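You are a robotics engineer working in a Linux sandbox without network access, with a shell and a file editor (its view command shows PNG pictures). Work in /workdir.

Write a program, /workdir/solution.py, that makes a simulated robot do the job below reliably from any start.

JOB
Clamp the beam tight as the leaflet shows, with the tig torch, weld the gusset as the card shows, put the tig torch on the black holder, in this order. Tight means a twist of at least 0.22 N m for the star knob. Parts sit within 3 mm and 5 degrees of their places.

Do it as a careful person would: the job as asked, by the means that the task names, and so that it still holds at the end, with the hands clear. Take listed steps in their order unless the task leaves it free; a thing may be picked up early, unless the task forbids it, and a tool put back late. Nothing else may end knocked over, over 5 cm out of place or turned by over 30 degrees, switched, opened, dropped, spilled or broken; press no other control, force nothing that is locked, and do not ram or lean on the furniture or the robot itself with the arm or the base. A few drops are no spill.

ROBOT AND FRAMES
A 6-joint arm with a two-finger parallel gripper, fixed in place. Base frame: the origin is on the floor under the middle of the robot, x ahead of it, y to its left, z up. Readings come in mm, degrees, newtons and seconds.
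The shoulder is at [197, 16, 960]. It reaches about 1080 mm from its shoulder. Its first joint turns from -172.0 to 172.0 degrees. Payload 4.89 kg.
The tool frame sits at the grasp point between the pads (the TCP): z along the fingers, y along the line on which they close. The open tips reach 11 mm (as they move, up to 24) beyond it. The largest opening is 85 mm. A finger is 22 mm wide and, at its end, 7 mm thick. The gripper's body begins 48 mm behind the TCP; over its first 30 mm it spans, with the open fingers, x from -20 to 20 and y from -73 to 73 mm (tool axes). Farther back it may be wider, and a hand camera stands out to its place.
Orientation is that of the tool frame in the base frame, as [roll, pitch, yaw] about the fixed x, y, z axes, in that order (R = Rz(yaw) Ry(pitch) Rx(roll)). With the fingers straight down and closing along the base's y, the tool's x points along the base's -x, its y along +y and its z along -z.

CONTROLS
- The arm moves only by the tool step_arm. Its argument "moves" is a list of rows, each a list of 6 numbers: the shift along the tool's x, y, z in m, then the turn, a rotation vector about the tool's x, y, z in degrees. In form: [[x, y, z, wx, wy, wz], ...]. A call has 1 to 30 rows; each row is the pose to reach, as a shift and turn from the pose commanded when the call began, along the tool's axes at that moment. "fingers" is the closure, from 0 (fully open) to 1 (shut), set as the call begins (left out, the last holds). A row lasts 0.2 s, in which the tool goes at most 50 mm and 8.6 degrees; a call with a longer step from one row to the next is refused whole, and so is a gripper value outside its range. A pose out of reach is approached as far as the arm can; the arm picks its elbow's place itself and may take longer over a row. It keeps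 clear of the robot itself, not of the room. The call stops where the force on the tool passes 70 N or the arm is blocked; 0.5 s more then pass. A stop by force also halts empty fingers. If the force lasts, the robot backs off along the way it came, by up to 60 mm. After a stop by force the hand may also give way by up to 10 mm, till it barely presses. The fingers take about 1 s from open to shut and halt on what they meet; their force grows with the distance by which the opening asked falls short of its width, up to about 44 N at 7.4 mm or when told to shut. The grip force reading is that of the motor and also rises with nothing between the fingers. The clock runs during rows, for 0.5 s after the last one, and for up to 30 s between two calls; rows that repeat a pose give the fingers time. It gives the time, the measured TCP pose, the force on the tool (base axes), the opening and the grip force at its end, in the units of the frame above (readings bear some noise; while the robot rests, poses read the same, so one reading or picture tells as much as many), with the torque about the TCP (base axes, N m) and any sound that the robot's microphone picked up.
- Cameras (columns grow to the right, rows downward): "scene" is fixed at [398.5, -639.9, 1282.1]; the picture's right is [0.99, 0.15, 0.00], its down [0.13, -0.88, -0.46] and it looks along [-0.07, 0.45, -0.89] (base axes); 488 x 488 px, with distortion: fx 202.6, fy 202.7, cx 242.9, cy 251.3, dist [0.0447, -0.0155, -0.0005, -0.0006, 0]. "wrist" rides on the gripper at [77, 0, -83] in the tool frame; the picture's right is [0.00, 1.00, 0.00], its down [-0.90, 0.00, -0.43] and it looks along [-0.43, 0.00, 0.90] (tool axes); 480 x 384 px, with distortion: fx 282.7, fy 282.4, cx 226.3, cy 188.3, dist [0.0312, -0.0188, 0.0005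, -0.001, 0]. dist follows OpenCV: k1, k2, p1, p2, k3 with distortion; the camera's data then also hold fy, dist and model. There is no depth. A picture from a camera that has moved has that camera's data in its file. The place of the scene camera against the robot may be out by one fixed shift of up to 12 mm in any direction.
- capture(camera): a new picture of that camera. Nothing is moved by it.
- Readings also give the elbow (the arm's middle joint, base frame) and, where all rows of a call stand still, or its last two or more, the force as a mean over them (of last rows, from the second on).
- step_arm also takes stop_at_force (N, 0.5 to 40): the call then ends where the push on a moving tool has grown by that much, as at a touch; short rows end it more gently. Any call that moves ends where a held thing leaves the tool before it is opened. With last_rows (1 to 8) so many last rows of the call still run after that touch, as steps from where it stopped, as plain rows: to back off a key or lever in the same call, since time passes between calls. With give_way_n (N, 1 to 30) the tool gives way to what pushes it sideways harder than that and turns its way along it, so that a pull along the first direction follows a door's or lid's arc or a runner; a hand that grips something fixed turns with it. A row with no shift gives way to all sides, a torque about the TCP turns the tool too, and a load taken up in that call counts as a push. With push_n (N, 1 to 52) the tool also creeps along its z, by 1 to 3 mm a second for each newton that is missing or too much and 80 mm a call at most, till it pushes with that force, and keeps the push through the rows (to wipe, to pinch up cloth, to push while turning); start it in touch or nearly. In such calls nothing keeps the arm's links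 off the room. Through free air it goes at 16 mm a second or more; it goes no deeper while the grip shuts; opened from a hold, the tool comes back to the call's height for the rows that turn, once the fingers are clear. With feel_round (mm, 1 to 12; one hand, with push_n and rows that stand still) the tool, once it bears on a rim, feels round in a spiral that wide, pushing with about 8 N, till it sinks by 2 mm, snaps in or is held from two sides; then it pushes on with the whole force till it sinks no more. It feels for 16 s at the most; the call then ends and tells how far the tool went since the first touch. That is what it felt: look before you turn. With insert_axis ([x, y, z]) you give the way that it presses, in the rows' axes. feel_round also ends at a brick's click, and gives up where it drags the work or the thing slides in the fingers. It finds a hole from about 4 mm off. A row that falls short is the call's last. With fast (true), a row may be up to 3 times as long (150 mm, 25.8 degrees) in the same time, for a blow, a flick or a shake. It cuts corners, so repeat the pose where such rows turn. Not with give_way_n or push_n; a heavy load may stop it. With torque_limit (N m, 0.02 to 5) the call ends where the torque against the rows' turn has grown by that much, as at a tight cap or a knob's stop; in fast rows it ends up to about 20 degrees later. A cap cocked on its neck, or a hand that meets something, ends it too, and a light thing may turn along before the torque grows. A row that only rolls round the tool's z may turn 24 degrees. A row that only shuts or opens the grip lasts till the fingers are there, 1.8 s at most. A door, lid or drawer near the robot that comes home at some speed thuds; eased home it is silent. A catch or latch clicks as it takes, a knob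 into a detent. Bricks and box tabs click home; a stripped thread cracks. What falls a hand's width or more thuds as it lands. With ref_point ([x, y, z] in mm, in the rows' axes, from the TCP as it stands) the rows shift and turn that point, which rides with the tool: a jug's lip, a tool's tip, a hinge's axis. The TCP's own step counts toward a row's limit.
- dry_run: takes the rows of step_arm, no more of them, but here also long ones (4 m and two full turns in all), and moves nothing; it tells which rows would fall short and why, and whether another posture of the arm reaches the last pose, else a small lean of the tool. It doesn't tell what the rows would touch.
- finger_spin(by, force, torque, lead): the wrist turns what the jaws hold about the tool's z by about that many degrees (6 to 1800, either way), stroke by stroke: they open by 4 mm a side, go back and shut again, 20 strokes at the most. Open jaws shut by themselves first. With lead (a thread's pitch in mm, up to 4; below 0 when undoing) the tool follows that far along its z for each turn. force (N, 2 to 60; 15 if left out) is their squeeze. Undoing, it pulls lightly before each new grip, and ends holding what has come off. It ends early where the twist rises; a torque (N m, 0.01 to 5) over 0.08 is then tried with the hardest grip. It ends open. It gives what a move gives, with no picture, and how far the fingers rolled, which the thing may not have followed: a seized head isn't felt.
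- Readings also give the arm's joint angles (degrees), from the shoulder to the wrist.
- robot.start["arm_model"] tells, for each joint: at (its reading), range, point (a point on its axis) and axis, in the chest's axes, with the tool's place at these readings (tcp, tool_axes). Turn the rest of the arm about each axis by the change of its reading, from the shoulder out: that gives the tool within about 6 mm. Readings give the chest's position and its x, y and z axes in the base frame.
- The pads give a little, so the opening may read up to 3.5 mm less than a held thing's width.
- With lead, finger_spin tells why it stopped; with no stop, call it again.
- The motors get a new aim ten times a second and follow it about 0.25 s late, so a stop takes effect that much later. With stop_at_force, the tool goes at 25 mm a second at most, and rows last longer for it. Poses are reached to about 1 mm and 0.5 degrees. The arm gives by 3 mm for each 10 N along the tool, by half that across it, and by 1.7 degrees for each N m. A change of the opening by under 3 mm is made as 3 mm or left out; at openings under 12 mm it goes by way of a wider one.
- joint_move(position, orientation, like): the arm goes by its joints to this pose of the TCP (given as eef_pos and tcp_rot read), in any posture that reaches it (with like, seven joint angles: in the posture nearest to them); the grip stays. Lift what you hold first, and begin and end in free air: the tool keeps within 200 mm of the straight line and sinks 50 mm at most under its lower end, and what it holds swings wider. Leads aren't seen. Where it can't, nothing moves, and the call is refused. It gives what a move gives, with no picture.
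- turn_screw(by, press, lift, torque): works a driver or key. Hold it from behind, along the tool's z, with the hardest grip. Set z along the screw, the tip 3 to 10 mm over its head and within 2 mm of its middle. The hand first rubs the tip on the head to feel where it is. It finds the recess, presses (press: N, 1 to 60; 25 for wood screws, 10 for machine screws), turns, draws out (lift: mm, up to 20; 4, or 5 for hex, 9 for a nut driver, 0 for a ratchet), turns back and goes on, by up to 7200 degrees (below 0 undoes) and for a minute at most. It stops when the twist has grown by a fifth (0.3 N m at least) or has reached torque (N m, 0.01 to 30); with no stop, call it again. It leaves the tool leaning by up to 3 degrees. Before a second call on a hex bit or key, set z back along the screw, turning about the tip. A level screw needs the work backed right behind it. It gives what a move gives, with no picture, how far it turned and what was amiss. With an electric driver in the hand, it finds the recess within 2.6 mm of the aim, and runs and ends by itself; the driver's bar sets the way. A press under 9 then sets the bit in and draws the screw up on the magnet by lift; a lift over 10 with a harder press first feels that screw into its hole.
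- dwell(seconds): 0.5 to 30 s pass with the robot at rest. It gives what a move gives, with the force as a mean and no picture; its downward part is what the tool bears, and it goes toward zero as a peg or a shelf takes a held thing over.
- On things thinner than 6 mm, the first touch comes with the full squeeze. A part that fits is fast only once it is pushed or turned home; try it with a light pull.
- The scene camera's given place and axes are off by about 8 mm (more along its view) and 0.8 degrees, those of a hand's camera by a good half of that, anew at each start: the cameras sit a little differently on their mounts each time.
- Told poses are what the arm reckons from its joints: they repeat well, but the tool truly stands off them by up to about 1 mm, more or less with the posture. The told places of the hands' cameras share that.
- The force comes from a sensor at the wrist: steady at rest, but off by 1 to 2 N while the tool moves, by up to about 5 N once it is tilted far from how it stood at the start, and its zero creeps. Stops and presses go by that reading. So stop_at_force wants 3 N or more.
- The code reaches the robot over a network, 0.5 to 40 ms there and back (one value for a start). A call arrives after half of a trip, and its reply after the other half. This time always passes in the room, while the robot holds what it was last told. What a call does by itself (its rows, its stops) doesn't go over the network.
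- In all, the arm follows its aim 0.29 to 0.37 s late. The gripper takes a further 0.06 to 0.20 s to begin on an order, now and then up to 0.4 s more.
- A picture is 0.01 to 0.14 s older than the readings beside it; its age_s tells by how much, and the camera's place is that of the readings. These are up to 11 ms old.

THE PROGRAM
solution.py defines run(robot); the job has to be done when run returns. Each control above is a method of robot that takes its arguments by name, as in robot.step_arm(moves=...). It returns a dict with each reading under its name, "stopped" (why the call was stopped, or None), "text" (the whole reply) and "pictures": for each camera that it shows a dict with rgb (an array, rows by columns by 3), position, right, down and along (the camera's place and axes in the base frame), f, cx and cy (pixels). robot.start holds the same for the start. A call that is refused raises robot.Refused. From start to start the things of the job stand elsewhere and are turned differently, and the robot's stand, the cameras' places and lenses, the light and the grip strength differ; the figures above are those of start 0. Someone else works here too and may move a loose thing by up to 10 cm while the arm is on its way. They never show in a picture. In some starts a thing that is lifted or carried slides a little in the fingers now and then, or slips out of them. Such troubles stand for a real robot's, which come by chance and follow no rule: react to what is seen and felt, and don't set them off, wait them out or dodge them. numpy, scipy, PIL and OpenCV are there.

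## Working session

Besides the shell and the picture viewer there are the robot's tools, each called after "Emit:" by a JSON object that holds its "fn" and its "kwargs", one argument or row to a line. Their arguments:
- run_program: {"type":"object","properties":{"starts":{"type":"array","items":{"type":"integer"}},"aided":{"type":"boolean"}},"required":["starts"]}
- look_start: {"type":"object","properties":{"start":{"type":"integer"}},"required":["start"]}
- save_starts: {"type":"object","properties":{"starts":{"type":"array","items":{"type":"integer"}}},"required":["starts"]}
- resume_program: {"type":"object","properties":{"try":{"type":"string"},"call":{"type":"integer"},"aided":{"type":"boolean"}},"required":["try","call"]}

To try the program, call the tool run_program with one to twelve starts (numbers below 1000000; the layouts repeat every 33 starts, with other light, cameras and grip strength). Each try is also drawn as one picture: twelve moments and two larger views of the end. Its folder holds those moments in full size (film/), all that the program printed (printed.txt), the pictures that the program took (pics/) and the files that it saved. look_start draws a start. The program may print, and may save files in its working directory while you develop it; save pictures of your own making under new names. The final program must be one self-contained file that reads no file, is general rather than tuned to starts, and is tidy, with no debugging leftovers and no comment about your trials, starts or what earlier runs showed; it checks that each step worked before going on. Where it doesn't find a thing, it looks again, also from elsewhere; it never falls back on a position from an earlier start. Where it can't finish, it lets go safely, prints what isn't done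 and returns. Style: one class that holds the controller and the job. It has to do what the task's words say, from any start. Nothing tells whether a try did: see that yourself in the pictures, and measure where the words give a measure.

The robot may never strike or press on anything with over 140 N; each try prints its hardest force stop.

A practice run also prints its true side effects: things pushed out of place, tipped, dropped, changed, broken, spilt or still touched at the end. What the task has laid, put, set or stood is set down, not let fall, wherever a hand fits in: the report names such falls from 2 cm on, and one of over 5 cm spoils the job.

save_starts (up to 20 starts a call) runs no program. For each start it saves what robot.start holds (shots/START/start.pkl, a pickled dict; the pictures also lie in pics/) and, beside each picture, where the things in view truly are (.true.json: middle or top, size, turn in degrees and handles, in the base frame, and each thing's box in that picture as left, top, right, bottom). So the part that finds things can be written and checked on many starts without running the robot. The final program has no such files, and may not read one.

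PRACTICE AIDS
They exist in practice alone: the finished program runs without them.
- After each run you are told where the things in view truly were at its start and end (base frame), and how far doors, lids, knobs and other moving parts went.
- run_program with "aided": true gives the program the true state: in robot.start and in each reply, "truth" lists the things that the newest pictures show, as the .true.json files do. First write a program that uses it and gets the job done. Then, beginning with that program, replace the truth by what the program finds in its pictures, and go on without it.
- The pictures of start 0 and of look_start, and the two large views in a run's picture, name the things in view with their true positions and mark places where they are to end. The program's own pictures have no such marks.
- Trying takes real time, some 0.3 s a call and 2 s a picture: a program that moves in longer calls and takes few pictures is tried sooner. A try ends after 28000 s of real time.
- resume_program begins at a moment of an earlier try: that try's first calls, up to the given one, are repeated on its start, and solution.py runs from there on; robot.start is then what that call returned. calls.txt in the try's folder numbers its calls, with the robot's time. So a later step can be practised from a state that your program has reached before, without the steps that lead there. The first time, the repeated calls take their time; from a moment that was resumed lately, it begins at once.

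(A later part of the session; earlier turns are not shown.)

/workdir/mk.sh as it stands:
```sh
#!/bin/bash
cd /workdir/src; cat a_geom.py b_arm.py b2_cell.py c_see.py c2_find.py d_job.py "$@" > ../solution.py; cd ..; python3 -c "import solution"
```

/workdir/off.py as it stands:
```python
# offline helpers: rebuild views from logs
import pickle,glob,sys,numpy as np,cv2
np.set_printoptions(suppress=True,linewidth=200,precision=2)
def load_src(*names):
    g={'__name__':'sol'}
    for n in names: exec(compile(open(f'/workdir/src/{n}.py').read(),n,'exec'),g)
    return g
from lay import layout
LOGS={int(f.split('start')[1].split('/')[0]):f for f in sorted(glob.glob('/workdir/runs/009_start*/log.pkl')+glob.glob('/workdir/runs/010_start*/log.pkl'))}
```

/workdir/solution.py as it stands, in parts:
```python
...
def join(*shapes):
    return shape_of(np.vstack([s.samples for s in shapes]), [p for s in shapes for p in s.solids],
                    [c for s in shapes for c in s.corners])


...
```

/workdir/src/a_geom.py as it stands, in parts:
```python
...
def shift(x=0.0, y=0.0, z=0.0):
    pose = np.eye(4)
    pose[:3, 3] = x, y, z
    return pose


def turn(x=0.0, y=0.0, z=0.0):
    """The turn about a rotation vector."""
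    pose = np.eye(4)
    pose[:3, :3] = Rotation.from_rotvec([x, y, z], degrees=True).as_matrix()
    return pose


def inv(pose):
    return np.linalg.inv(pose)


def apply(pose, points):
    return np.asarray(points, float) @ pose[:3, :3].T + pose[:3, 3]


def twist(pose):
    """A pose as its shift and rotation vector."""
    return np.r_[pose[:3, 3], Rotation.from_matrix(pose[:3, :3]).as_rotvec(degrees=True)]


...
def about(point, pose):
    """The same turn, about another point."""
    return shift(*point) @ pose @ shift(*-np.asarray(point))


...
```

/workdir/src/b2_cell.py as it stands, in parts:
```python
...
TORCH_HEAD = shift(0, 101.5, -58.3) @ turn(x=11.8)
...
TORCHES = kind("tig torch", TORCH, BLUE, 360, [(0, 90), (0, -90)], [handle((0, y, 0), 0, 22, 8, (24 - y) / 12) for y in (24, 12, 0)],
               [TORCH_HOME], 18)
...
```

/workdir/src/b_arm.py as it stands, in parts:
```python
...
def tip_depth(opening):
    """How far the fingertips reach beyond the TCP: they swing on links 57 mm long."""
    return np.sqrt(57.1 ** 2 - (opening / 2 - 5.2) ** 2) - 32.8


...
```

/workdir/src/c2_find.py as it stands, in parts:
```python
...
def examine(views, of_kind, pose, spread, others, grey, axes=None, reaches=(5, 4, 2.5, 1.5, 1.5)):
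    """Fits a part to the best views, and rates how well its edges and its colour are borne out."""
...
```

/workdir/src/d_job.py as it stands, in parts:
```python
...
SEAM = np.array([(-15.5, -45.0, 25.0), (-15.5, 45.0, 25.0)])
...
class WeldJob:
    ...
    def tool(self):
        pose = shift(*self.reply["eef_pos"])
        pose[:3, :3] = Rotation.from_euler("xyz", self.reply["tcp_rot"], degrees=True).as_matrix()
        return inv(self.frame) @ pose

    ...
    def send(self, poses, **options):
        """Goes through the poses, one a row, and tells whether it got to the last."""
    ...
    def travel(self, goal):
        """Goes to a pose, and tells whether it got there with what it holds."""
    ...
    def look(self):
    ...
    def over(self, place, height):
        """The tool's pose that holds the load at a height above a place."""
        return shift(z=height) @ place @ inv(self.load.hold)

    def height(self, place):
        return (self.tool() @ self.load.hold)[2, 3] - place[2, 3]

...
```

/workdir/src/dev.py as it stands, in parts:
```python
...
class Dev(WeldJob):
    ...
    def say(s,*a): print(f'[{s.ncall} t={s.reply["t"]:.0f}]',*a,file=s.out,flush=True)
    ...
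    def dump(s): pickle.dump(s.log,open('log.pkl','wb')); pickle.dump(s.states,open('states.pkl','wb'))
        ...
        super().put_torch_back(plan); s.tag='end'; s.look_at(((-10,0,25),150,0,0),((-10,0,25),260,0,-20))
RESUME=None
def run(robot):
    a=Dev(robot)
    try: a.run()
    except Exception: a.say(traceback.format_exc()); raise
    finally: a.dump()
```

```bash
cd /workdir && sed -n 268,332p src/d_job.py; cat src/b2_cell.py
```

```text
        else:
            fit = refined(views, of_kind, part.pose, self.obstacles(), self.grey)
            found = thing(of_kind, fit.pose) if fit.sure and fit.support > 0.45 else None
            self.loose += [found] if found else []
        if found:
            found.measured = True
        else:
            self.search(of_kind, middle, 125, anywhere=anywhere)
        return found

    # ---- planning

    def fit_cost(self, tool, width, gaps, part, shapes):
        """How tight it is for the hand to come down round a part, and the opening for it; None if it can't."""
        if any(self.joints(shift(z=z) @ tool) is None for z in (-4, 0, 50)):
            return None
        options = []
        for gap in gaps:
            opening = min(max(width + 2 * gap, 14), FULL_OPENING)
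            room = self.room(tool, opening, shapes)
            if room > 1.2 and hand_clearance(tool, opening, [part]) > 1.2:
                room = min(room, *(self.room(shift(z=z) @ tool, opening, shapes) for z in (20, 45)))
                if room > 1.2:
                    options.append((0.6 * max(4.5 - room, 0) + 0.25 * (gaps[0] - gap), opening))
            if options and options[-1][0] < 0.01:
                break
        return min(options, default=None)

    def taking(self, part, grip, shapes):
        """How tight it is to take a part with a grip, and the opening for it; None if it can't be done."""
        if not hasattr(grip, "taking"):
            skew = np.radians(abs(grip.skew))
            width = grip.width / np.cos(skew) + 22 * np.tan(skew)
            grip.taking = self.fit_cost(grip.tool, width, (7, 4.5, 2.5), part.body, shapes)
            if grip.skew and grip.taking and overlap(thing(part.kind, grip.tool @ grip.hold), shapes) > 0:
                grip.taking = None
        return grip.taking

    def plan(self, part, options, places, most_tilt=60):
        """The best of the grips that takes a part to one of the places, or None."""
        shapes, best, known = self.obstacles(but=part), None, {}
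        for grip in options:
            if best and grip.cost + 0.4 >= best.cost:
                break
            ends = [(place, place @ inv(grip.hold)) for place in places]
            ends = [(place, tool) for place, tool in ends if tool[2, 2] < 0 and tilt(tool) < most_tilt]
            if not ends or not self.taking(part, grip, shapes):
                continue
            roll = self.joints(grip.tool)[5]
            for place, tool in ends:
                q = self.joints(tool)
                if q is None:
                    continue
                cost = grip.cost + grip.taking[0] + (tilt(tool) / 30) ** 2 + (abs(roll) + abs(q[5]) + abs(q[5] - roll)) / 900
                if best and cost >= best.cost:
                    continue
                key = tool.round(1).tobytes()
                if key not in known:
                    known[key] = self.fit_cost(tool, grip.width, (4, 2.5), placed(part.kind.shape, place), shapes)
                if known[key] and (not best or cost + known[key][0] < best.cost):
                    best = Record(part=part, grip=grip, opening=grip.taking[1], place=place, release=known[key][1],
                                  cost=cost + known[key][0], parking=False)
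        return best

    def plan_seating(self, part, place):


# ------------------------------------------------------------------------------ the jig and kit

BENCH = -18.0
BENCH_AREA = (-251.5, 480.0, -545.0, 590.0)
HOLES = np.array([(50.5, 130), (50.5, -130), (-29.2, 169), (-29.2, -169), (-50.5, 130), (-50.5, -130)])
RINGS = join(*(marking(circle(radius, 24, x, y), 0) for x, y in HOLES for radius in (5.5, 8.1, 11.4)))
MIDDLE, STUD, BLOCK = 8.5, 105.0, 145.0
LENGTHWAYS = turn(x=90)


def mirrored(*shapes):
    """The shapes and their mirror images across the middle of the jig."""
    return join(*shapes, *(placed(s, np.diag([1.0, -1, 1, 1])) for s in shapes))


def beam(x, y, z0, z1, bevel):
    """A box that reaches x and y to either side, with its long edges bevelled."""
    half = [(x - bevel, z0), (x, z0 + bevel), (x, z1 - bevel), (x - bevel, z1)]
    section = half + [(-a, b) for a, b in half[::-1]]
    return placed(loft([(section, -y), (section, y)]), LENGTHWAYS)


JIG = join(box(-76, 76, -200, 200, BENCH, 0), box(59, 76, -125, -100, 0, 10), mirrored(
    lathe([(4, 0), (4, 45)], MIDDLE, STUD), box(-15, 32, BLOCK - 8.5, BLOCK + 8.5, 0, 16), box(-15, 32, 34, 46, 0, 21),
    box(-4, 21, 46, 52, 0, 27.5), box(24.5, 48, 161, 169, 0, 19),
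    lathe([(8, 0), (8, 7)], 64, 187), lathe([(8, 0), (8, 7)], -64, 187)))
SOCKETS = np.vstack([HOLES, list(product((23.5, 73.5), (275, 330, 385)))])
PIN_RACK = join(box(2.5, 93.5, 250, 410, BENCH, 1), *(marking(circle(6, 16, x, y), 1) for x, y in SOCKETS[6:]))
BAR_RACK = join(box(-145, -108, -102, 142, BENCH, -16),
                *(box(x, x + 12.5, y, y + 24, BENCH, -2) for x in (-144.5, -121) for y in (-102, 118)))
HOLDER = join(box(-185, -130, -379, -245, BENCH, -12),
              *(box(-177, -136, y, y + 12, BENCH, 66) for y in (-267, -369)),
              *(box(-168, -145, y, y + 15, 39, 52) for y in (-255, -384)))
STANDS = join(loft([(oblong(185, 480, 110, 575), BENCH), (oblong(345, 480, 110, 575), 290)], step=99),
              loft([(oblong(215, 480, -185, 110), BENCH), (oblong(345, 480, -185, 110), 230)], step=99),
              box(240, 480, -540, -310, BENCH, 260, step=99))
FIXTURES = [JIG, PIN_RACK, BAR_RACK, HOLDER]
BENCH_TOP = marking(oblong(*BENCH_AREA), BENCH)

TORCH_HOME = flat(-156.5, -312, 60)
TORCH_HEAD = shift(0, 101.5, -58.3) @ turn(x=11.8)
TORCH = join(beam(11, 61, -10, 10, 1.8), placed(lathe([(6.5, -84), (6.5, -61)]), LENGTHWAYS),
             placed(lathe([(6, 61), (6, 74)]), LENGTHWAYS),
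             *(placed(lathe(profile), TORCH_HEAD) for profile in (
                 [(0.3, 0), (1, 2), (1, 5)], [(4.7, 5), (5.3, 27)], [(5.3, 27), (8.3, 36), (8.7, 70)], [(5, 70), (5, 92)])))

PIN = join(lathe([(3.5, 0), (5, 2), (5, 14)]), lathe([(8, 14), (8, 39), (5, 45)]))
TUBE = join(beam(12.5, 160, 0, 25, 1.2),
            *(placed(marking(oblong(-10.5, 10.5, 2, 23), 160), turn(z=a) @ LENGTHWAYS) for a in (0, 180)))
BAR = box(-4, 4, -160, 160, 0, 25)
CHANNEL = [(-12.5, 0), (-9.5, 0), (-9.5, 22), (9.5, 22), (9.5, 0), (12.5, 0), (12.5, 25), (-12.5, 25)]
RIB = filled(placed(loft([(CHANNEL, -24), (CHANNEL, 24)]), LENGTHWAYS),
             box(-12.5, -9.5, -24, 24, 0, 25), box(9.5, 12.5, -24, 24, 0, 25), box(-12.5, 12.5, -24, 24, 22, 25))
GUSSET = join(box(-24, 24, -45, 45, 0, 4), lathe([(10, 4), (10, 26)]), marking(circle(4.5), 26))
STRAP = join(box(-11, 11, -48, 48, 0, 12), marking(circle(5), 12))
STAR = circle(1, 60) * (13.6 + 4.3 * np.abs(np.cos(np.arange(60) * np.pi / 10)) ** 1.3)[:, None]
KNOB = join(lathe([(8.5, 0), (8.5, 11)]), marking(circle(4.3), 25),
            filled(loft([(STAR, 11), (STAR, 25)], smooth=True), loft([(circle(13, 12), z) for z in (11, 25)]),
                   *(loft([(circle(3.6, 8, x, y), z) for z in (11, 25)]) for x, y in circle(13.6, 6))))


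def handle(point, azimuth, width, bite, cost=0.0):
    """A place to pinch: the closing line's middle and way, and how far the pads should reach below it."""
    return Record(point=np.array(point, float), across=turn(z=azimuth)[:3, 0], width=width, bite=bite, cost=cost)


def resting(shape, pose):
    """The pose of a shape, turned like this, that lies on the level z = 0 over the origin."""
    corners = apply(pose, np.vstack(shape.corners))
    middle = (corners.min(0) + corners.max(0)) / 2
    return shift(-middle[0], -middle[1], -corners[:, 2].min()) @ pose


def kind(name, shape, colour, turns, falls, handles, places, entry):
    """A sort of part.

    turns is the angle about z after which it looks the same, falls are the other ways it may lie,
    and entry is how far above its place it can first meet the jig.
    """
    corners, s = np.vstack(shape.corners), shape.samples[::3]
    return Record(name=name, shape=shape, colour=colour, period=turns, turns=[turn(z=a) for a in range(0, 360, turns)],
                  rests=[np.eye(4)] + [resting(shape, turn(*fall)) for fall in falls], handles=handles, places=places,
                  entry=entry, middle=(corners.min(0) + corners.max(0)) / 2, reach=np.ptp(corners, axis=0).max() / 2,
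                  long=np.ptp(corners[:, 1]) > 200, inner=s[:, :3] - 2.5 * unit(s[:, 6:9] + s[:, 9:12]))


# Colours against the bench's grey: log(red / green) and log(blue / green), and how far each may stray.
SHINY, STEEL = (-0.055, 0.04, 0.035, 0.16), (0.075, 0.0, 0.045, 0.07)
YELLOW, RED, BLUE = (0.07, -0.58, 0.2, 0.24), (0.95, 0.0, 0.4, 0.3), (-0.5, 0.6, 0.4, 0.4)
PINS = kind("pin", PIN, SHINY, 15, [(0, 90), (0, 75), (0, 60)],
            [handle((0, 0, z), a, 16, 6, cost) for a in range(0, 180, 15) for z, cost in ((26, 0), (31, 0.6))],
            [flat(x, y, -14) for x, y in HOLES], 14)
ALONG = [((0, y, z), abs(y) / 6 + cost) for y in (0, 12, -12, 24, -24) for z, cost in ((12.5, 0), (19, 2.6))]
TUBES = kind("square tube", TUBE, STEEL, 180, [], [handle(p, 0, 25, 8, cost) for p, cost in ALONG], [flat(-29, 0, 0)], 31)
BARS = kind("flat bar", BAR, STEEL, 180, [], [handle(p, 0, 8, 8, cost) for p, cost in ALONG], [flat(37.5, 0, 0)], 31)
RIBS = kind("rib", RIB, STEEL, 180, [(0, 90), (0, 180)], [handle((0, y, 18), 0, 25, 7, abs(y) / 8) for y in (0, 10, -10)]
            + [handle((0, 0, z), 90, 48, 8, 1) for z in (18, 12.5)], [flat(MIDDLE, y, 0, 90) for y in (BLOCK, -BLOCK)], 25)
GUSSETS = kind("gusset", GUSSET, STEEL, 180, [],
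               [handle((0, 0, 17), a, 20, 8, 0.3 * (a % 90 > 0)) for a in range(0, 180, 15)], [flat(MIDDLE, 0, 21)], 7)
STRAPS = kind("strap", STRAP, YELLOW, 180, [(0, 90)], [handle((0, y, 6), 0, 22, 4, abs(y) / 12) for y in (0, 18, -18, 36, -36)],
              [flat(MIDDLE, y, 25, 90) for y in (STUD, -STUD)], 20)
KNOBS = kind("star knob", KNOB, RED, 60, [(0, 180)], [handle((0, 0, 19), a, 35, 8) for a in (30, 90, 150)],
             [flat(MIDDLE, y, 37) for y in (STUD, -STUD)], 8)
TORCHES = kind("tig torch", TORCH, BLUE, 360, [(0, 90), (0, -90)], [handle((0, y, 0), 0, 22, 8, (24 - y) / 12) for y in (24, 12, 0)],
               [TORCH_HOME], 18)
TORCHES.inner = TORCHES.inner[np.abs(TORCHES.inner[:, 1]) < 58]
KIT = PINS, TUBES, BARS, RIBS, GUSSETS, STRAPS, KNOBS


def thing(of_kind, pose):
    if of_kind is PINS and tilt(pose) > 10:
        pose = pose @ turn(z=np.degrees(np.arctan2(-pose[2, 1], -pose[2, 0])))
    return Record(kind=of_kind, pose=pose, body=placed(of_kind.shape, pose), measured=False)


def middle_of(part):
    return apply(part.pose, part.kind.middle)


def on_bench(part):
    corners = np.vstack(part.body.corners)[:, :2]
    return (corners - BENCH_AREA[::2]).min() > 12 and (BENCH_AREA[1::2] - corners).min() > 12


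def landings(part):
    """The ways to lay a part down: a quarter turn nearer to upright if it has fallen over, and as it lies."""
    ways = np.vstack([np.eye(3), -np.eye(3)]) @ part.pose[:3, :3].T
    as_it_lies = aligning(ways[ways[:, 2].argmax()], UP) @ part.pose
    poses = [as_it_lies]
    if as_it_lies[2, 2] < 0.5 and part.kind is not PINS:
        poses.insert(0, aligning(as_it_lies[:3, 2 if as_it_lies[2, 2] > -0.5 else 0], UP) @ as_it_lies)
    return [resting(part.kind.shape, pose) for pose in poses]


def grips(part, skews=(0,)):
    """The ways to take a part, best first, each with the tool's pose and the part's pose in the tool.

    A skew grip comes down turned against the part, and the closing fingers draw the part square.
    """
    found = []
    for h in part.kind.handles:
        across, point = part.pose[:3, :3] @ h.across, apply(part.pose, h.point)
        if abs(across[2]) > 0.2:
            continue
        squared = about(point, aligning(across, across * [1, 1, 0])) @ part.pose
        square = np.degrees(np.arctan2(across[1], across[0])) + 90
        for flip, lean, less in product((0, 180), range(-60, 61, 10), (0, 2, 4, 6)):
            bite, sine, cosine = h.bite - less, abs(np.sin(np.radians(lean))), np.cos(np.radians(lean))
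            if bite < 2:
                continue
            inward = min(22, bite / max(sine, 1e-6)) / 2
            back = (bite - inward * sine) / cosine
            tool = hand(*point, square + flip, lean) @ shift(np.sign(lean) * (11 - inward), 0, back - tip_depth(h.width))
            found += [Record(tool=about(point, turn(z=skew)) @ tool, hold=inv(tool) @ squared, width=h.width, skew=skew,
                             cost=h.cost + 0.4 * less + (lean / 30) ** 2 + abs(skew) / 8) for skew in skews]
    return sorted(found, key=lambda g: g.cost)
```

```bash
cd /workdir && sed -n '/===== weld/,$p' runs/013_start9/dev.txt | cut -c1-700; tail -32 runs/013_start9/calls.txt | cut -c1-200; cat lv.py lg.py; ls runs/013_start9 runs/013_start9/film
```

```text
[330 t=984] ===== weld
[335 t=993] locate tig torch [-156.5 -312.    60.     0.     0. ] -> close [array([-156.4, -312. ,   60.3,    0.4,    0. ])] d[-0.1 -0.3  0.3 -0.5  1.1 -0.1] sup 0.51 col 0.92 seen 449
[338 t=1000]   hover tig torch d[-0.   0.4  0.   0.   0.  -0.4] sup 0.53 col 0.94 seen 238
[342 t=1005]   take True 22.0 hold dev [-0.1  0.   0.5 -0.   0.   0. ]
[344 t=1009]   held d[-0.  -0.5  1.3  0.2 -0.  -0. ] sup 0.33 col 0.86 seen 147  w 22.0
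[348 t=1020]   held d[ 0.   2.9 -0.1  3.6 -0.   0. ] sup 0.14 col 0.59 seen 151  w 22.0
[350 t=1023]   lower True [-0.  -0.6 -0.8  0.   0.  -0. ]
[352 t=1025]    reply step_arm t: 1026.7 | eef_pos: [671.9, -240.9, 851.7] | tcp_rot: [179.8, 0.3, 90.2] | wrist_force: [0.5, -0.3, -0.7] | wrist_torque: [0.03, 0.12, -0.02] | width: 30.4 | grip_force: 0.0 | joint angles: [-33.2, 31.8, 0.0, 93.9, 126.0, 90.2, 56.6] | elbow: [251.2, -117.2, 1320.9] | joints allow a turn about the tool's z of: [110.0, -230.0] | chest position: [-0.1, -0.1, 959.9] | chest axes: [[1.0, 0.0, 0.0], [0.0, 1.0, 0.0], [0.0, 0.0, 1.0]] | heard: thud
323 952.8 s finger_spin
324 953.6 s step_arm
325 966.7 s finger_spin
326 967.5 s step_arm
327 979.9 s finger_spin
328 980.7 s step_arm
329 981.7 s step_arm
330 983.5 s step_arm
331 984.9 s step_arm
332 987.5 s step_arm
333 987.5 s capture
334 992.7 s step_arm
335 992.8 s capture
336 997.9 s step_arm
337 999.5 s step_arm
338 999.5 s capture
339 1000.4 s step_arm
340 1002.6 s step_arm
341 1003.8 s step_arm
342 1005.4 s step_arm
343 1009.0 s step_arm
344 1009.0 s capture
345 1010.3 s step_arm
346 1015.9 s step_arm
347 1019.7 s step_arm
348 1019.7 s capture
349 1020.8 s step_arm
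350 1023.0 s step_arm
351 1024.9 s step_arm
352 1026.7 s step_arm
353 1028.3 s step_arm
354 1030.1 s step_arm
import pickle,sys,cv2,numpy as np
# lv.py run cols scale pattern [first last]
L=pickle.load(open(sys.argv[1]+'/log.pkl','rb')); cols=int(sys.argv[2]); sc=float(sys.argv[3])
import re
E=[e for e in L if re.search(sys.argv[4],e['tag'])]
if len(sys.argv)>5: E=[e for e in E if int(sys.argv[5])<=e['call']<=int(sys.argv[6])]
ims=[]
for e in E:
    im=cv2.resize(np.array(e['pic']['rgb'],np.uint8)[::-1,::-1,::-1].copy(),None,fx=sc,fy=sc,interpolation=cv2.INTER_CUBIC if sc>1 else cv2.INTER_AREA)
    cv2.putText(im,f"{e['call']} {e['tag']}",(3,14),0,.5,(0,255,255),1); ims.append(im)
while len(ims)%cols: ims.append(ims[0]*0)
cv2.imwrite('v/a.png',np.vstack([np.hstack(ims[i:i+cols]) for i in range(0,len(ims),cols)]))
from off import *
globals().update({k:v for k,v in load_src('a_geom','b_arm','b2_cell','c_see','c2_find','d_job').items() if k!='__name__'})
def view_of(e):
    p=e['pic']; v=Record(image=straightened(p),f=p['f'],centre=np.array([p['cx'],p['cy']]),pose=e['pose'],tool=e['tool'],opening=e['opening'],tag=e['tag'],call=e['call'],hold=e['hold'],truth=e['truth'],frame=e['frame'])
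    v.edges=v.image; v.free=free_mask(v,4); return v
def logviews(run,pat=''):
    import re
    return [view_of(e) for e in pickle.load(open(f'/workdir/runs/{run}/log.pkl','rb')) if re.search(pat,e['tag'])]
def rect(v,o,ex,ey,w,h,res,tick=10):
    X,Y=np.meshgrid(np.arange(0,w,res),np.arange(0,h,res)); P=np.array(o)+X[...,None]*np.array(ex)+Y[...,None]*np.array(ey)
    im=cv2.remap(v.image,project(v,P).astype(np.float32),None,cv2.INTER_CUBIC); im=(np.clip(im*0.8,0,1)**0.7*255).astype(np.uint8)[...,::-1].copy()
    for a in np.arange(0,w,tick):
        cv2.putText(im,f'{(np.array(o)+a*np.array(ex))@np.abs(ex):.0f}',(int(a/res),10),0,.33,(0,0,255),1)
        for b in np.arange(0,h,tick): cv2.circle(im,(int(a/res),int(b/res)),1,(0,255,0),-1)
    for b in np.arange(tick,h,tick): cv2.putText(im,f'{(np.array(o)+b*np.array(ey))@np.abs(ey):.0f}',(0,int(b/res)),0,.33,(0,0,255),1)
    return im
def draw(v,shape,pose,im,scale,off,col=(0,255,0)):
    rel=inv(v.pose)@pose; s=shape.samples; eye=inv(rel)[:3,3]
    a,b=(((eye-s[:,:3])*s[:,k:k+3]).sum(1)>0 for k in(6,9))
    s=s[(a!=b)|(a&b&(s[:,12]==0))]; s=s[~hidden(s[:,:3],eye,shape.solids)]
    for u in (pixels(v,apply(rel,s[:,:3]))-off+0.5)*scale-0.5:
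        if np.abs(u).max()<5000: cv2.circle(im,tuple(int(k) for k in (u*16).round()),14,col,-1,cv2.LINE_AA,4)
def crop(v,p,half,size=300):
    c=project(v,p); h=int(half*v.f/apply(inv(v.pose),p)[2]); off=np.round(c).astype(int)-h
    im=cv2.getRectSubPix(v.image,(2*h+1,2*h+1),tuple(map(float,off+h))); sc=size/(2*h+1)
    return np.clip(cv2.resize(im,(size,size),interpolation=cv2.INTER_CUBIC)*190,0,255).astype(np.uint8)[...,::-1].copy(),sc,off
def grid(ims,cols,out='/workdir/v/a.png'):
    h=max(i.shape[0] for i in ims); w=max(i.shape[1] for i in ims)
    M=np.zeros((h*((len(ims)+cols-1)//cols),w*cols,3),np.uint8)
    for k,i in enumerate(ims): M[k//cols*h:k//cols*h+i.shape[0],k%cols*w:k%cols*w+i.shape[1]]=i
    cv2.imwrite(out,M)
runs/013_start9:
calls.txt
dev.txt
film
film.png
log.pkl
pics
printed.txt
solution.py
states.pkl

runs/013_start9/film:
00_0s.png
01_25s.png
02_63s.png
03_108s.png
04_135s.png
05_199s.png
06_249s.png
07_342s.png
08_427s.png
09_618s.png
10_925s.png
11_1030s.png
```

```bash
cd /workdir && python3 lv.py runs/013_start9 3 1.0 "tig" && sed -n 330,340p src/d_job.py && cat src/a_geom.py | sed -n 1,110p
```

```text
        return best

    def plan_seating(self, part, place):
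        return self.plan(part, grips(part), [place @ t for t in part.kind.turns], 3 if part.kind is KNOBS else 60)

    def free_spots(self, part, rest):
        """The poses in which a part could be laid on the open bench, the handiest first."""
        shapes, shoulder, middle = self.obstacles(but=part), apply(inv(self.frame), SHOULDER), middle_of(part)
        spots = level_grid(-210, 160, -460, 560, BENCH, 30).reshape(-1, 3)
        far = np.linalg.norm((spots - shoulder)[:, :2], axis=1)
        effort = np.linalg.norm(spots - middle, axis=1) + 6 * np.maximum(np.abs(far - 660) - 170, 0)
"""Builds the short beam in its jig as the leaflet shows, welds the gusset and puts the torch back.

Lengths are in mm, angles in degrees, poses are 4x4 matrices. The jig frame has its origin in the
middle of the plate's top, x across the plate away from the robot, y along it and z up.
"""
from functools import lru_cache
from itertools import chain, combinations, islice, permutations, product
from types import SimpleNamespace as Record

import cv2
import numpy as np
from scipy import ndimage
from scipy.optimize import least_squares
from scipy.spatial.transform import Rotation

# ---------------------------------------------------------------------------------------- poses


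def unit(v):
    v = np.asarray(v, float)
    return v / np.maximum(np.linalg.norm(v, axis=-1, keepdims=True), 1e-9)


def shift(x=0.0, y=0.0, z=0.0):
    pose = np.eye(4)
    pose[:3, 3] = x, y, z
    return pose


def turn(x=0.0, y=0.0, z=0.0):
    """The turn about a rotation vector."""
    pose = np.eye(4)
    pose[:3, :3] = Rotation.from_rotvec([x, y, z], degrees=True).as_matrix()
    return pose


def inv(pose):
    return np.linalg.inv(pose)


def apply(pose, points):
    return np.asarray(points, float) @ pose[:3, :3].T + pose[:3, 3]


def twist(pose):
    """A pose as its shift and rotation vector."""
    return np.r_[pose[:3, 3], Rotation.from_matrix(pose[:3, :3]).as_rotvec(degrees=True)]


def untwist(six):
    return shift(*six[:3]) @ turn(*six[3:])


def yaw_of(pose):
    return np.degrees(np.arctan2(pose[1, 0], pose[0, 0]))


def wrap(angle, period=360.0):
    return (angle + period / 2) % period - period / 2


def apart(first, second):
    """The distance and the angle between two poses."""
    return np.linalg.norm(twist(inv(first) @ second).reshape(2, 3), axis=1)


def tilt(pose):
    """How far a pose's z axis is from the vertical."""
    return np.degrees(np.arccos(min(abs(pose[2, 2]), 1.0)))


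def about(point, pose):
    """The same turn, about another point."""
    return shift(*point) @ pose @ shift(*-np.asarray(point))


def aligning(source, goal):
    """The least turn that takes one direction to another."""
    axis = np.cross(source, goal)
    return turn(*unit(axis) * np.degrees(np.arctan2(np.linalg.norm(axis), np.dot(source, goal))))


def line(start, goal, step):
    """The poses on the straight way from one pose to another, at most step mm and 6 degrees apart."""
    way = twist(inv(start) @ goal)
    count = int(max(apart(start, goal) / (step, 6))) + 1
    return [start @ untwist(way * (k + 1) / count) for k in range(count)]


def mean_pose(poses):
    return poses[0] @ untwist(np.mean([twist(inv(poses[0]) @ p) for p in poses], 0))


def flat(x, y, z, yaw=0.0):
    return shift(x, y, z) @ turn(z=yaw)


def hand(x, y, z, heading=0.0, lean=0.0):
    """A tool pose, fingers down. The camera looks toward heading; lean swings its view down."""
    return flat(x, y, z, heading) @ turn(y=180 + lean)


# --------------------------------------------------------------------------------------- shapes
# A shape is a set of convex solids (as planes) with sample points on their edges. Each sample
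# holds: point, tangent, the normals of the two faces that meet there, and whether it is smooth.


def shape_of(samples, solids, corners):
    return Record(samples=samples, solids=solids, corners=corners, bounds=[(c.min(0), c.max(0)) for c in corners])
```

View /workdir/v/a.png

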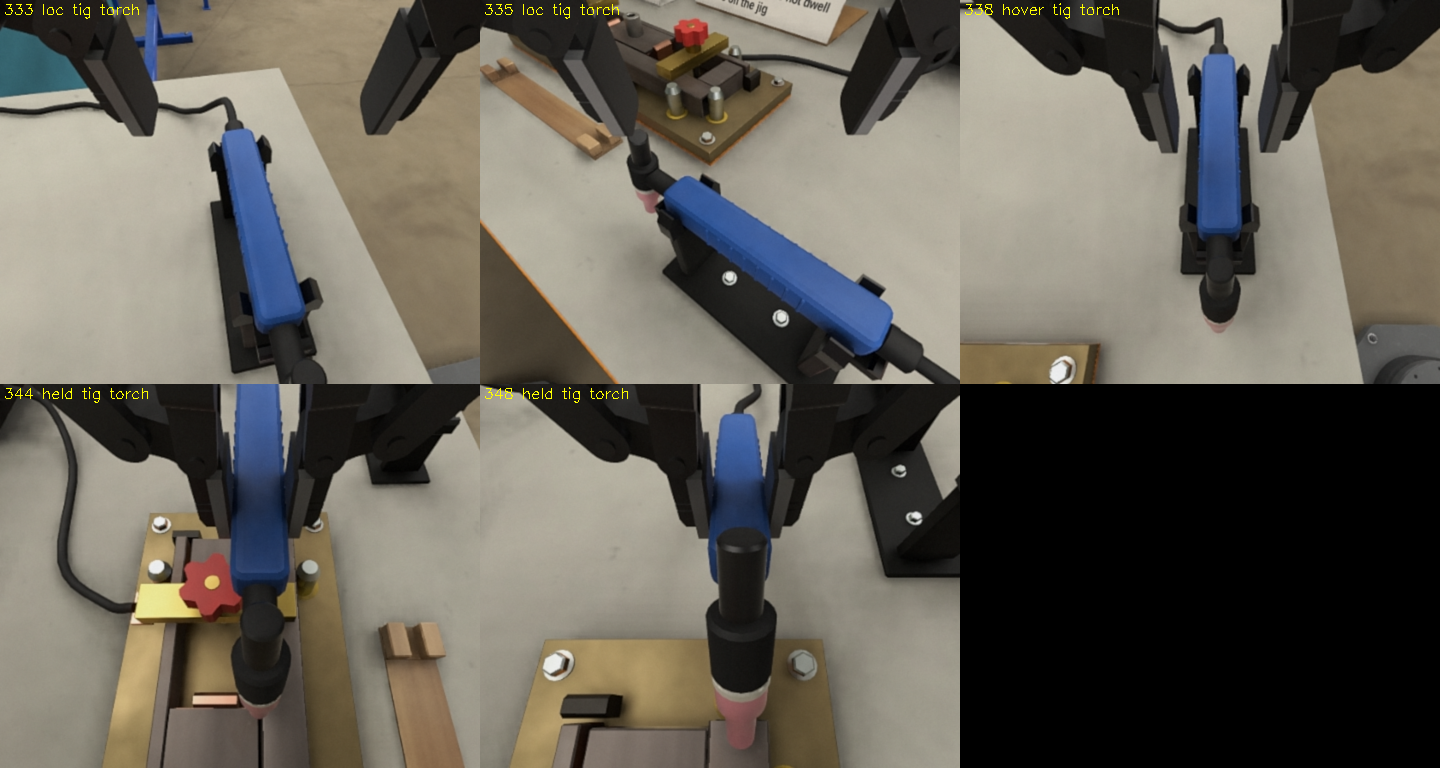

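```bash
cd /workdir && cat > res.py <<'E'
# res.py run call [extra.py]: build dev solution with a restored state
import pickle,sys,subprocess,numpy as np
S=pickle.load(open(f'runs/{sys.argv[1]}/states.pkl','rb'))
print(sorted(S))
d=S[int(sys.argv[2])]
def r(o):
    if isinstance(o,np.ndarray): return 'np.array(%r)'%o.tolist()
    if isinstance(o,dict): return '{'+','.join(f'{k!r}:{r(v)}' for k,v in o.items())+'}'
    if isinstance(o,list): return '['+','.join(map(r,o))+']'
    if isinstance(o,tuple): return '('+','.join(map(r,o))+',)'
    if isinstance(o,np.floating): return repr(float(o))
    return repr(o)
subprocess.run(['./mk.sh','dev.py']+sys.argv[3:])
s=open('solution.py').read().replace('RESUME=None','RESUME='+r(d)); open('solution.py','w').write(s)
E
python3 - <<'E'
import json,glob
for f in sorted(glob.glob('/workdir/shots/9/**/*.true.json',recursive=True)):
    d=json.load(open(f))
    for t in (d if isinstance(d,list) else d.get('things',d)):
        if 'torch' in json.dumps(t) or 'holder' in json.dumps(t): print(f[-25:],t)
E
cat src/c2_find.py | sed -n 1,110p
```

```text
/pics/000_scene.true.json {'name': 'tig torch', 'centre': [545.0, -297.0, 805.0], 'size': [181.0, 22.0, 91.0], 'yaw': -90.0, 'tilt': 0, 'foot_top_z': [760.0, 851.0], 'handles': [[545.0, -312.0, 818.0]], 'box': [301, 201, 324, 223]}
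/pics/000_wrist.true.json {'name': 'tig torch', 'centre': [545.0, -297.0, 805.0], 'size': [181.0, 22.0, 91.0], 'yaw': -90.0, 'tilt': 0, 'foot_top_z': [760.0, 851.0], 'handles': [[545.0, -312.0, 818.0]]}


CELL, DIRECTIONS, BORDER = 1.5, 8, 112


def bench_grey(views):
    """The colour that the bench has in these pictures."""
    grid = level_grid(-240, 180, -480, 560, BENCH, 12)
    seen = np.vstack([sample(v.image, project(v, grid))[sample(v.free, project(v, grid)) > 0.99] for v in views])
    return np.median(seen / np.maximum(seen.mean(1, keepdims=True), 0.01), 0)


def likeness(rgb, colour, grey):
    """How near pixels come to a colour, from 0 to 1. A glint counts as shiny metal."""
    red, green, blue = np.moveaxis(np.log(np.maximum(rgb / grey, 0.02)), -1, 0)
    near = np.exp(-((red - green - colour[0]) / colour[2]) ** 2 - ((blue - green - colour[1]) / colour[3]) ** 2)
    return np.where((colour is SHINY) & (blue > 0.33), 1, near * (green > -1.7)).astype(np.float32)


def level_maps(views, area, z, colour, grey):
    """How well the views agree, at each cell of a level, on an edge of each direction and on a colour."""
    grid = level_grid(*area, z, CELL)
    total, weights = np.zeros((DIRECTIONS + 1, *grid.shape[:2]), np.float32), np.full(grid.shape[:2], 0.3, np.float32)
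    for view in views:
        local = apply(inv(view.pose), grid[::8, ::8])
        inside = np.argwhere(sample(view.free, pixels(view, local)) * (local[..., 2] < 480) > 0) * 8
        if not len(inside):
            continue
        patch = tuple(slice(max(lo - 8, 0), hi + 8) for lo, hi in zip(inside.min(0), inside.max(0)))
        local = apply(inv(view.pose), grid[patch])
        uv = pixels(view, local)
        level = sample(view.image, uv)
        weight = sample(view.free, uv) * np.minimum(300 / np.linalg.norm(local, axis=2), 1).astype(np.float32) ** 3
        dx, dy = (cv2.Sobel(level, -1, *order, scale=1 / 8) for order in ((0, 1), (1, 0)))
        xx, yy, xy = (cv2.transform(a * b, np.ones((1, 3))) for a, b in ((dx, dx), (dy, dy), (dx, dy)))
        energy = xx + yy + 1e-9
        strength = weight * np.sqrt(energy) / (np.sqrt(energy) + 0.04)
        for k, angle in enumerate(np.arange(DIRECTIONS) * 2 * np.pi / DIRECTIONS):
            across = 0.5 + (0.5 * (yy - xx) * float(np.cos(angle)) - xy * float(np.sin(angle))) / energy
            total[k][patch] += strength * (across * across) ** 2
        total[-1][patch] += weight * likeness(cv2.blur(level, (2, 2)), colour, grey.astype(np.float32))
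        weights[patch] += weight
    return [np.pad(np.round(255 * m / weights).astype(np.uint16), BORDER) for m in total]


def top_edges(shape):
    """60 samples of the level edges that show from above, shared fairly between their directions."""
    s = facing(shape, np.array([0, 0, 5000.0]))[0]
    s = s[np.abs(s[:, 5]) < 0.6]
    group = np.round(np.arctan2(s[:, 4], s[:, 3]) / np.pi * 4).astype(int) % 4
    share = np.cumsum(np.bincount(group)[group] ** -0.5)
    return s[np.searchsorted(share, (np.arange(60) + 0.5) / 60 * share[-1])]


def guesses(levels, area, of_kind, rest, floor, most):
    """The poses at which a part, lying in one way on a level floor, best matches the maps."""
    s = top_edges(placed(of_kind.shape, rest))
    inner = s[:, :3] - 3 * unit((s[:, 6:9] + s[:, 9:12]) * [1, 1, 0])
    solid = np.flatnonzero(np.abs(s[:, 6:9] + s[:, 9:12]).sum(1) > 0.1)[::2]
    maps = [levels(3 * round((floor + z) / 3)) for z in s[:, 2]]
    rows, columns = np.array(maps[0][0].shape) - 2 * BORDER

    def added(layers, points):
        total = np.zeros((rows, columns), np.uint16)
        for layer, (i, j) in zip(layers, np.round(points[:, :2] / CELL).astype(int) + BORDER):
            total += layer[i:i + rows, j:j + columns]
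        return total * np.float32(1 / 255 / len(points))

    best, best_yaw = np.zeros((2, rows, columns), np.float32)
    for yaw in np.arange(0, 360 if tilt(rest) > 1 else of_kind.period, min(170 / of_kind.reach, 15)):
        ways = np.round((np.degrees(np.arctan2(s[:, 4], s[:, 3])) + yaw) / 180 * DIRECTIONS).astype(int) % DIRECTIONS
        edges = added([level[way] for level, way in zip(maps, ways)], apply(turn(z=yaw), s[:, :3]))
        score = edges * (0.2 + added([maps[k][-1] for k in solid], apply(turn(z=yaw), inner[solid])))
        best_yaw[score > best] = yaw
        best = np.maximum(best, score)
    return [(best[i, j], flat(area[0] + i * CELL, area[2] + j * CELL, floor, best_yaw[i, j]) @ rest)
            for i, j in peaks(best, 0.1, 11, most)]


def without(view, bodies, outlines=()):
    """The view with these bodies, and the edges of those outlines, masked out."""
    mask = np.zeros(view.free.shape, np.uint8)
    for corners in (c for body in bodies for c in body.corners):
        local = apply(inv(view.pose), corners)
        if local[:, 2].min() > 10:
            cv2.fillConvexPoly(mask, cv2.convexHull(pixels(view, local).round().astype(np.int32)), 1)
    for shape in outlines:
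        local = apply(inv(view.pose), facing(shape, view.pose[:3, 3])[0][:, :3])
        for uv in pixels(view, local[local[:, 2] > 10]).round().astype(int).tolist():
            cv2.circle(mask, uv, 1, 1, -1)
    return Record(**{**vars(view), "free": view.free * (1 - cv2.dilate(mask, np.ones((3, 3))))})


def clear_of(view, points, blockers):
    """Which points the view shows."""
    local = apply(inv(view.pose), points)
    shown = (sample(view.free, pixels(view, local)[None])[0] > 0.99) & (local[:, 2] > 20)
    shown[shown] = ~hidden(points[shown], view.pose[:3, 3], blockers, 0.0)
    return shown


def best_views(views, points, count):
    """The views that show these points largest."""
    merits = [clear_of(v, points, ()) @ np.linalg.norm(points - v.pose[:3, 3], axis=1) ** -2.0 for v in views]
    return {k for k in np.argsort(merits)[-count:] if merits[k] > 0.1 * max(merits)}


def examine(views, of_kind, pose, spread, others, grey, axes=None, reaches=(5, 4, 2.5, 1.5, 1.5)):
    """Fits a part to the best views, and rates how well its edges and its colour are borne out."""
    middle, inner = apply(pose, of_kind.middle), apply(pose, of_kind.inner)
```

```bash
cd /workdir && cat src/c_see.py | sed -n 1,130p
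```

```text
# --------------------------------------------------------------------------------------- seeing
# A view holds an undistorted picture, the camera's pose and a mask of what the hand leaves free.


def straightened(picture):
    """The picture without lens distortion, scaled so that its light parts are about 1."""
    f, cx, cy = picture["f"], picture["cx"], picture["cy"]
    lens = np.array([[f, 0, cx], [0, picture.get("fy", f), cy], [0, 0, 1]])
    ideal = np.array([[f, 0, cx], [0, f, cy], [0, 0, 1]])
    rgb = np.asarray(picture["rgb"], np.float32)
    maps = cv2.initUndistortRectifyMap(lens, np.asarray(picture.get("dist", np.zeros(5)), float), None, ideal,
                                       rgb.shape[1::-1], cv2.CV_32FC1)
    image = cv2.remap(rgb, *maps, cv2.INTER_CUBIC, borderMode=cv2.BORDER_REPLICATE)
    return cv2.GaussianBlur(image, (0, 0), 0.6) / np.float32(max(np.percentile(rgb[:220].mean(2), 80), 20))


def pixels(view, local):
    """Where points given in the camera's frame lie in the picture."""
    return local[..., :2] / np.maximum(local[..., 2:], 1.0) * view.f + view.centre


def project(view, points):
    return pixels(view, apply(inv(view.pose), points))


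def sample(image, uv, outside=0.0):
    """Reads an image at an array of pixel positions with two or more leading axes."""
    uv = np.asarray(uv, np.float32)
    values = cv2.remap(image, uv.reshape(len(uv), -1, 2), None, cv2.INTER_LINEAR,
                       borderMode=cv2.BORDER_CONSTANT, borderValue=(outside,) * 3)
    return values.reshape(uv.shape[:-1] + image.shape[2:])


def free_mask(view, margin):
    """1 where the picture shows the room, 0 where it shows the hand and along its border."""
    mask = np.zeros(view.image.shape[:2], np.uint8)
    for block in hand_blocks(view.opening)[:9]:
        corners = project(view, apply(view.tool, list(product(block[:2], block[2:4], block[4:]))))
        cv2.fillConvexPoly(mask, cv2.convexHull(np.clip(corners, -3000, 3000).round().astype(np.int32)), 1)
    mask[[0, -1]] = mask[:, [0, -1]] = 1
    return (cv2.distanceTransform(1 - mask, cv2.DIST_L2, 3) > margin).astype(np.float32)


def level_grid(x0, x1, y0, y1, z, step):
    x, y = np.meshgrid(np.arange(x0, x1, step), np.arange(y0, y1, step), indexing="ij")
    return np.stack([x, y, np.full_like(x, z, dtype=float)], -1)


def peaks(score, floor, spacing, most):
    """The indices of the highest local maxima of a map."""
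    tops = np.argwhere((score >= ndimage.maximum_filter(score, spacing)) & (score > floor))
    return [tuple(t) for t in tops[np.argsort(-score[tuple(tops.T)])][:most]]


def facing(shape, eye):
    """The edge samples that show from a point, and which of them are on the outline."""
    s = shape.samples
    first, second = (((eye - s[:, :3]) * s[:, k:k + 3]).sum(1) > 0 for k in (6, 9))
    keep = (first != second) | (first & second & (s[:, 12] == 0))
    keep[keep] = ~hidden(s[keep, :3], eye, shape.solids)
    return s[keep], (first != second)[keep]


def edge_matches(view, shape, relative, blockers, reach):
    """Pairs the shape's visible edge samples with the picture's edges up to reach pixels off."""
    s, outline = facing(shape, inv(relative)[:3, 3])
    local = apply(relative, s[:, :3])
    keep = (sample(view.free, pixels(view, local)[None])[0] > 0.99) & (local[:, 2] > 20)
    keep[keep] = ~hidden(apply(view.pose, local[keep]), view.pose[:3, 3], blockers, 0.0)
    s, outline, local = s[keep], outline[keep], local[keep]
    if len(s) < 3:
        return None
    uv = pixels(view, local)
    along = pixels(view, local + s[:, 3:6] @ relative[:3, :3].T) - uv
    length = np.linalg.norm(along, axis=1) * local[:, 2] / view.f
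    along = unit(along)
    normal = along[:, ::-1] * [1, -1]
    offsets = np.arange(-reach - 1, reach + 1.01, 0.5)
    line = uv[:, None] + offsets[:, None] * normal[:, None]
    profile = sum(sample(view.edges, line + k * along[:, None]) for k in (-1.2, 0, 1.2)) / 3
    slope = np.linalg.norm(profile[:, 2:] - profile[:, :-2], axis=2)
    before, middle, after = slope[:, :-2], slope[:, 1:-1], slope[:, 2:]
    merit = (middle >= before) * (middle > after) * middle ** 0.6 * np.exp(-(offsets[2:-2] / reach) ** 2)
    best = np.arange(len(s)), merit.argmax(1)
    bend = np.maximum(2 * middle[best] - before[best] - after[best], 1e-6)
    offset = offsets[2:-2][best[1]] + np.clip(0.25 * (after[best] - before[best]) / bend, -0.25, 0.25)
    contrast = (merit[best] > 0) * middle[best] ** 2 / (middle[best] ** 2 + 0.03 ** 2)
    return Record(view=view, points=s[:, :3], normal=normal, goal=(uv * normal).sum(1) + offset, offset=offset,
                  contrast=contrast, share=np.minimum(length, 1) * np.where(outline, 1.0, 0.4))


def fit_edges(views, shape, locate, spread, blockers=(), reaches=(5, 4, 2.5, 1.5, 1.5)):
    """Finds the numbers x that lay the shape, at locate(view, x) in each camera, on the pictures' edges.

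    spread is how far each number is expected to stray from 0. Also gives the share of the visible
    edges that the pictures bear out, and how many samples were visible.
    """
    spread = np.asarray(spread, float)
    x = np.zeros(len(spread))
    for reach in reaches:
        found = [edge_matches(v, shape, locate(v, x), blockers, reach) for v in views]
        found = [m for m in found if m]
        if not found:
            return x, 0.0, 0.0

        def misfit(numbers):
            return np.concatenate([(pixels(m.view, apply(locate(m.view, numbers), m.points)) * m.normal).sum(1) - m.goal
                                   for m in found])

        share = np.concatenate([m.share for m in found])
        trust = share * np.concatenate([m.contrast for m in found])
        start = misfit(x)
        slopes = np.stack([(misfit(x + d) - start) / 0.01 for d in np.diag(0.01 * spread)], 1)
        step = np.zeros(len(x))
        for _ in range(4):
            weight = trust / (1 + ((start + slopes @ step) / (0.35 * reach)) ** 2)
            step = -np.linalg.solve(slopes.T * weight @ slopes + np.eye(len(x)), slopes.T * weight @ start + x / spread)
        x = x + step * spread
    return x, trust @ np.exp(-(start + slopes @ step) ** 2) / share.sum(), share.sum()


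def fit_pose(views, shape, pose, axes, spread, blockers=(), reaches=(5, 4, 2.5, 1.5, 1.5)):
    """Refines a pose; spread gives the leeway of three shifts along the axes and three turns about them."""
    loose, rest = np.flatnonzero(spread), inv(axes) @ pose
    moved = lambda x: axes @ untwist(np.bincount(loose, x, 6)) @ rest
    x, support, seen = fit_edges(views, shape, lambda view, x: inv(view.pose) @ moved(x),
                                 np.asarray(spread, float)[loose], blockers, reaches)
    return Record(pose=moved(x), support=support, seen=seen)
```

```bash
cd /workdir && cat > src/x1.py <<'E'

def short(r):
    return ' | '.join(l for l in r['text'].split('\n') if not l.startswith(('chest','elbow','joint','eef','tcp_rot','t:')))
def pivot(s):
    v=s.look(); pose=v.tool@s.load.hold; best=None
    for a in range(-40,41,5):
        p=about(apply(v.tool,(0,0,tip_depth(22)-10)),turn(*(v.tool[:3,1]*a)))@pose
        f=examine([v],TORCHES,p,[3,0,3,0,5,0],(),s.grey,v.tool,(7,4,2.5,1.5))
        if best is None or f.support>best.support: best=f
    s.say('  pivot',twist(inv(v.tool)@best.pose@inv(s.load.hold)),'sup %.2f'%best.support,'tip',(best.pose@TORCH_HEAD)[:3,3])
def run_bead(s):
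    s.tag='held tig'
    s.reply=s.robot.dwell(seconds=2); s.say(short(s.reply)); pivot(s)
    start,end=(shift(*point-TORCH_HEAD[:3,3]) for point in SEAM)
    s.travel(s.over(start,16)); s.reply=s.robot.dwell(seconds=2); s.say(short(s.reply)); pivot(s)
    for h in (8,5,3,2,1,0,-1,-2,-3):
        s.send([s.over(start,h)]*3); s.say(h,'h=%.1f'%s.height(start),short(s.reply)); pivot(s)
        if 'heard' in s.reply['text']: break
    s.send([s.over(start,3)]*2); s.say(short(s.reply)); pivot(s)
    s.send([s.over(start,20)]*2); s.say(short(s.reply)); pivot(s)
    s.dump(); raise SystemExit
Dev.run_bead=run_bead
E
python3 res.py 013_start9 330 x1.py
```

```text
[66, 80, 94, 108, 122, 136, 151, 170, 189, 203, 227, 241, 256, 270, 300, 330]
```

Emit:
{"fn": "resume_program", "kwargs": {
  "try": "013_start9",
  "call": 330
}}

```text
start 9: the program ran to its end; ended at 1032 s after 39 calls; force stops 0; side effects: tig torch is still touched; picture: runs/014_start9/film.png
truly, at the start (base frame, mm): locating pin middle [804.0, 477.0, 762.0], turned 162.0 degrees; locating pin middle [618.0, 221.0, 762.0], turned -121.0 degrees; locating pin middle [749.0, 419.0, 762.0], turned -177.0 degrees; locating pin middle [564.0, 259.0, 762.0], turned 32.0 degrees; locating pin middle [611.0, 121.0, 762.0], turned 32.0 degrees; locating pin middle [855.0, 110.0, 762.0], turned 140.0 degrees; short square tube middle [517.0, 18.0, 752.0], turned -88.0 degrees; flat bar middle [575.0, 20.0, 756.0], turned -90.0 degrees; channel rib middle [678.0, 477.0, 752.0], turned -95.0 degrees; channel rib middle [784.0, 224.0, 752.0], turned 176.0 degrees; gusset middle [540.0, 348.0, 753.0], turned 87.0 degrees; clamp strap middle [848.0, -79.0, 746.0], turned -120.0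 degrees; clamp strap middle [715.0, -310.0, 746.0], turned 137.0 degrees; star knob middle [838.0, -252.0, 752.0], turned 107.0 degrees; star knob middle [604.0, -186.0, 752.0], turned -11.0 degrees; tig torch middle [545.0, -297.0, 805.0], turned -90.0 degrees
truly, at the end (base frame, mm): locating pin middle [651.0, -130.0, 767.0], turned 50.0 degrees; locating pin middle [673.0, 169.0, 767.0], turned -129.0 degrees; locating pin middle [651.0, 130.0, 767.0], turned 100.0 degrees; locating pin middle [752.0, -130.0, 767.0], turned 63.0 degrees; short square tube middle [672.0, 0.0, 770.0], turned -90.0 degrees; flat bar middle [740.0, 1.0, 770.0], turned -90.0 degrees; channel rib middle [709.0, -145.0, 770.0], turned 90.0 degrees; channel rib middle [709.0, 145.0, 770.0], turned -90.0 degrees; gusset middle [712.0, 0.0, 792.0], turned 91.0 degrees; clamp strap middle [711.0, 105.0, 789.0], turned 90.0 degrees; clamp strap middle [711.0, -105.0, 789.0], turned -90.0 degrees; star knob middle [710.0, -105.0, 808.0], turned -157.0 degrees; star knob middle [710.0, 105.0, 808.0], turned 24.0 degrees; tig torch middle [687.0, -133.0, 849.0], turned -90.0 degrees; black holder top [545.0, -295.0, 760.0], turned 90.0 degrees; weld card middle [996.0, -40.0, 851.0], turned -90.0 degrees
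```

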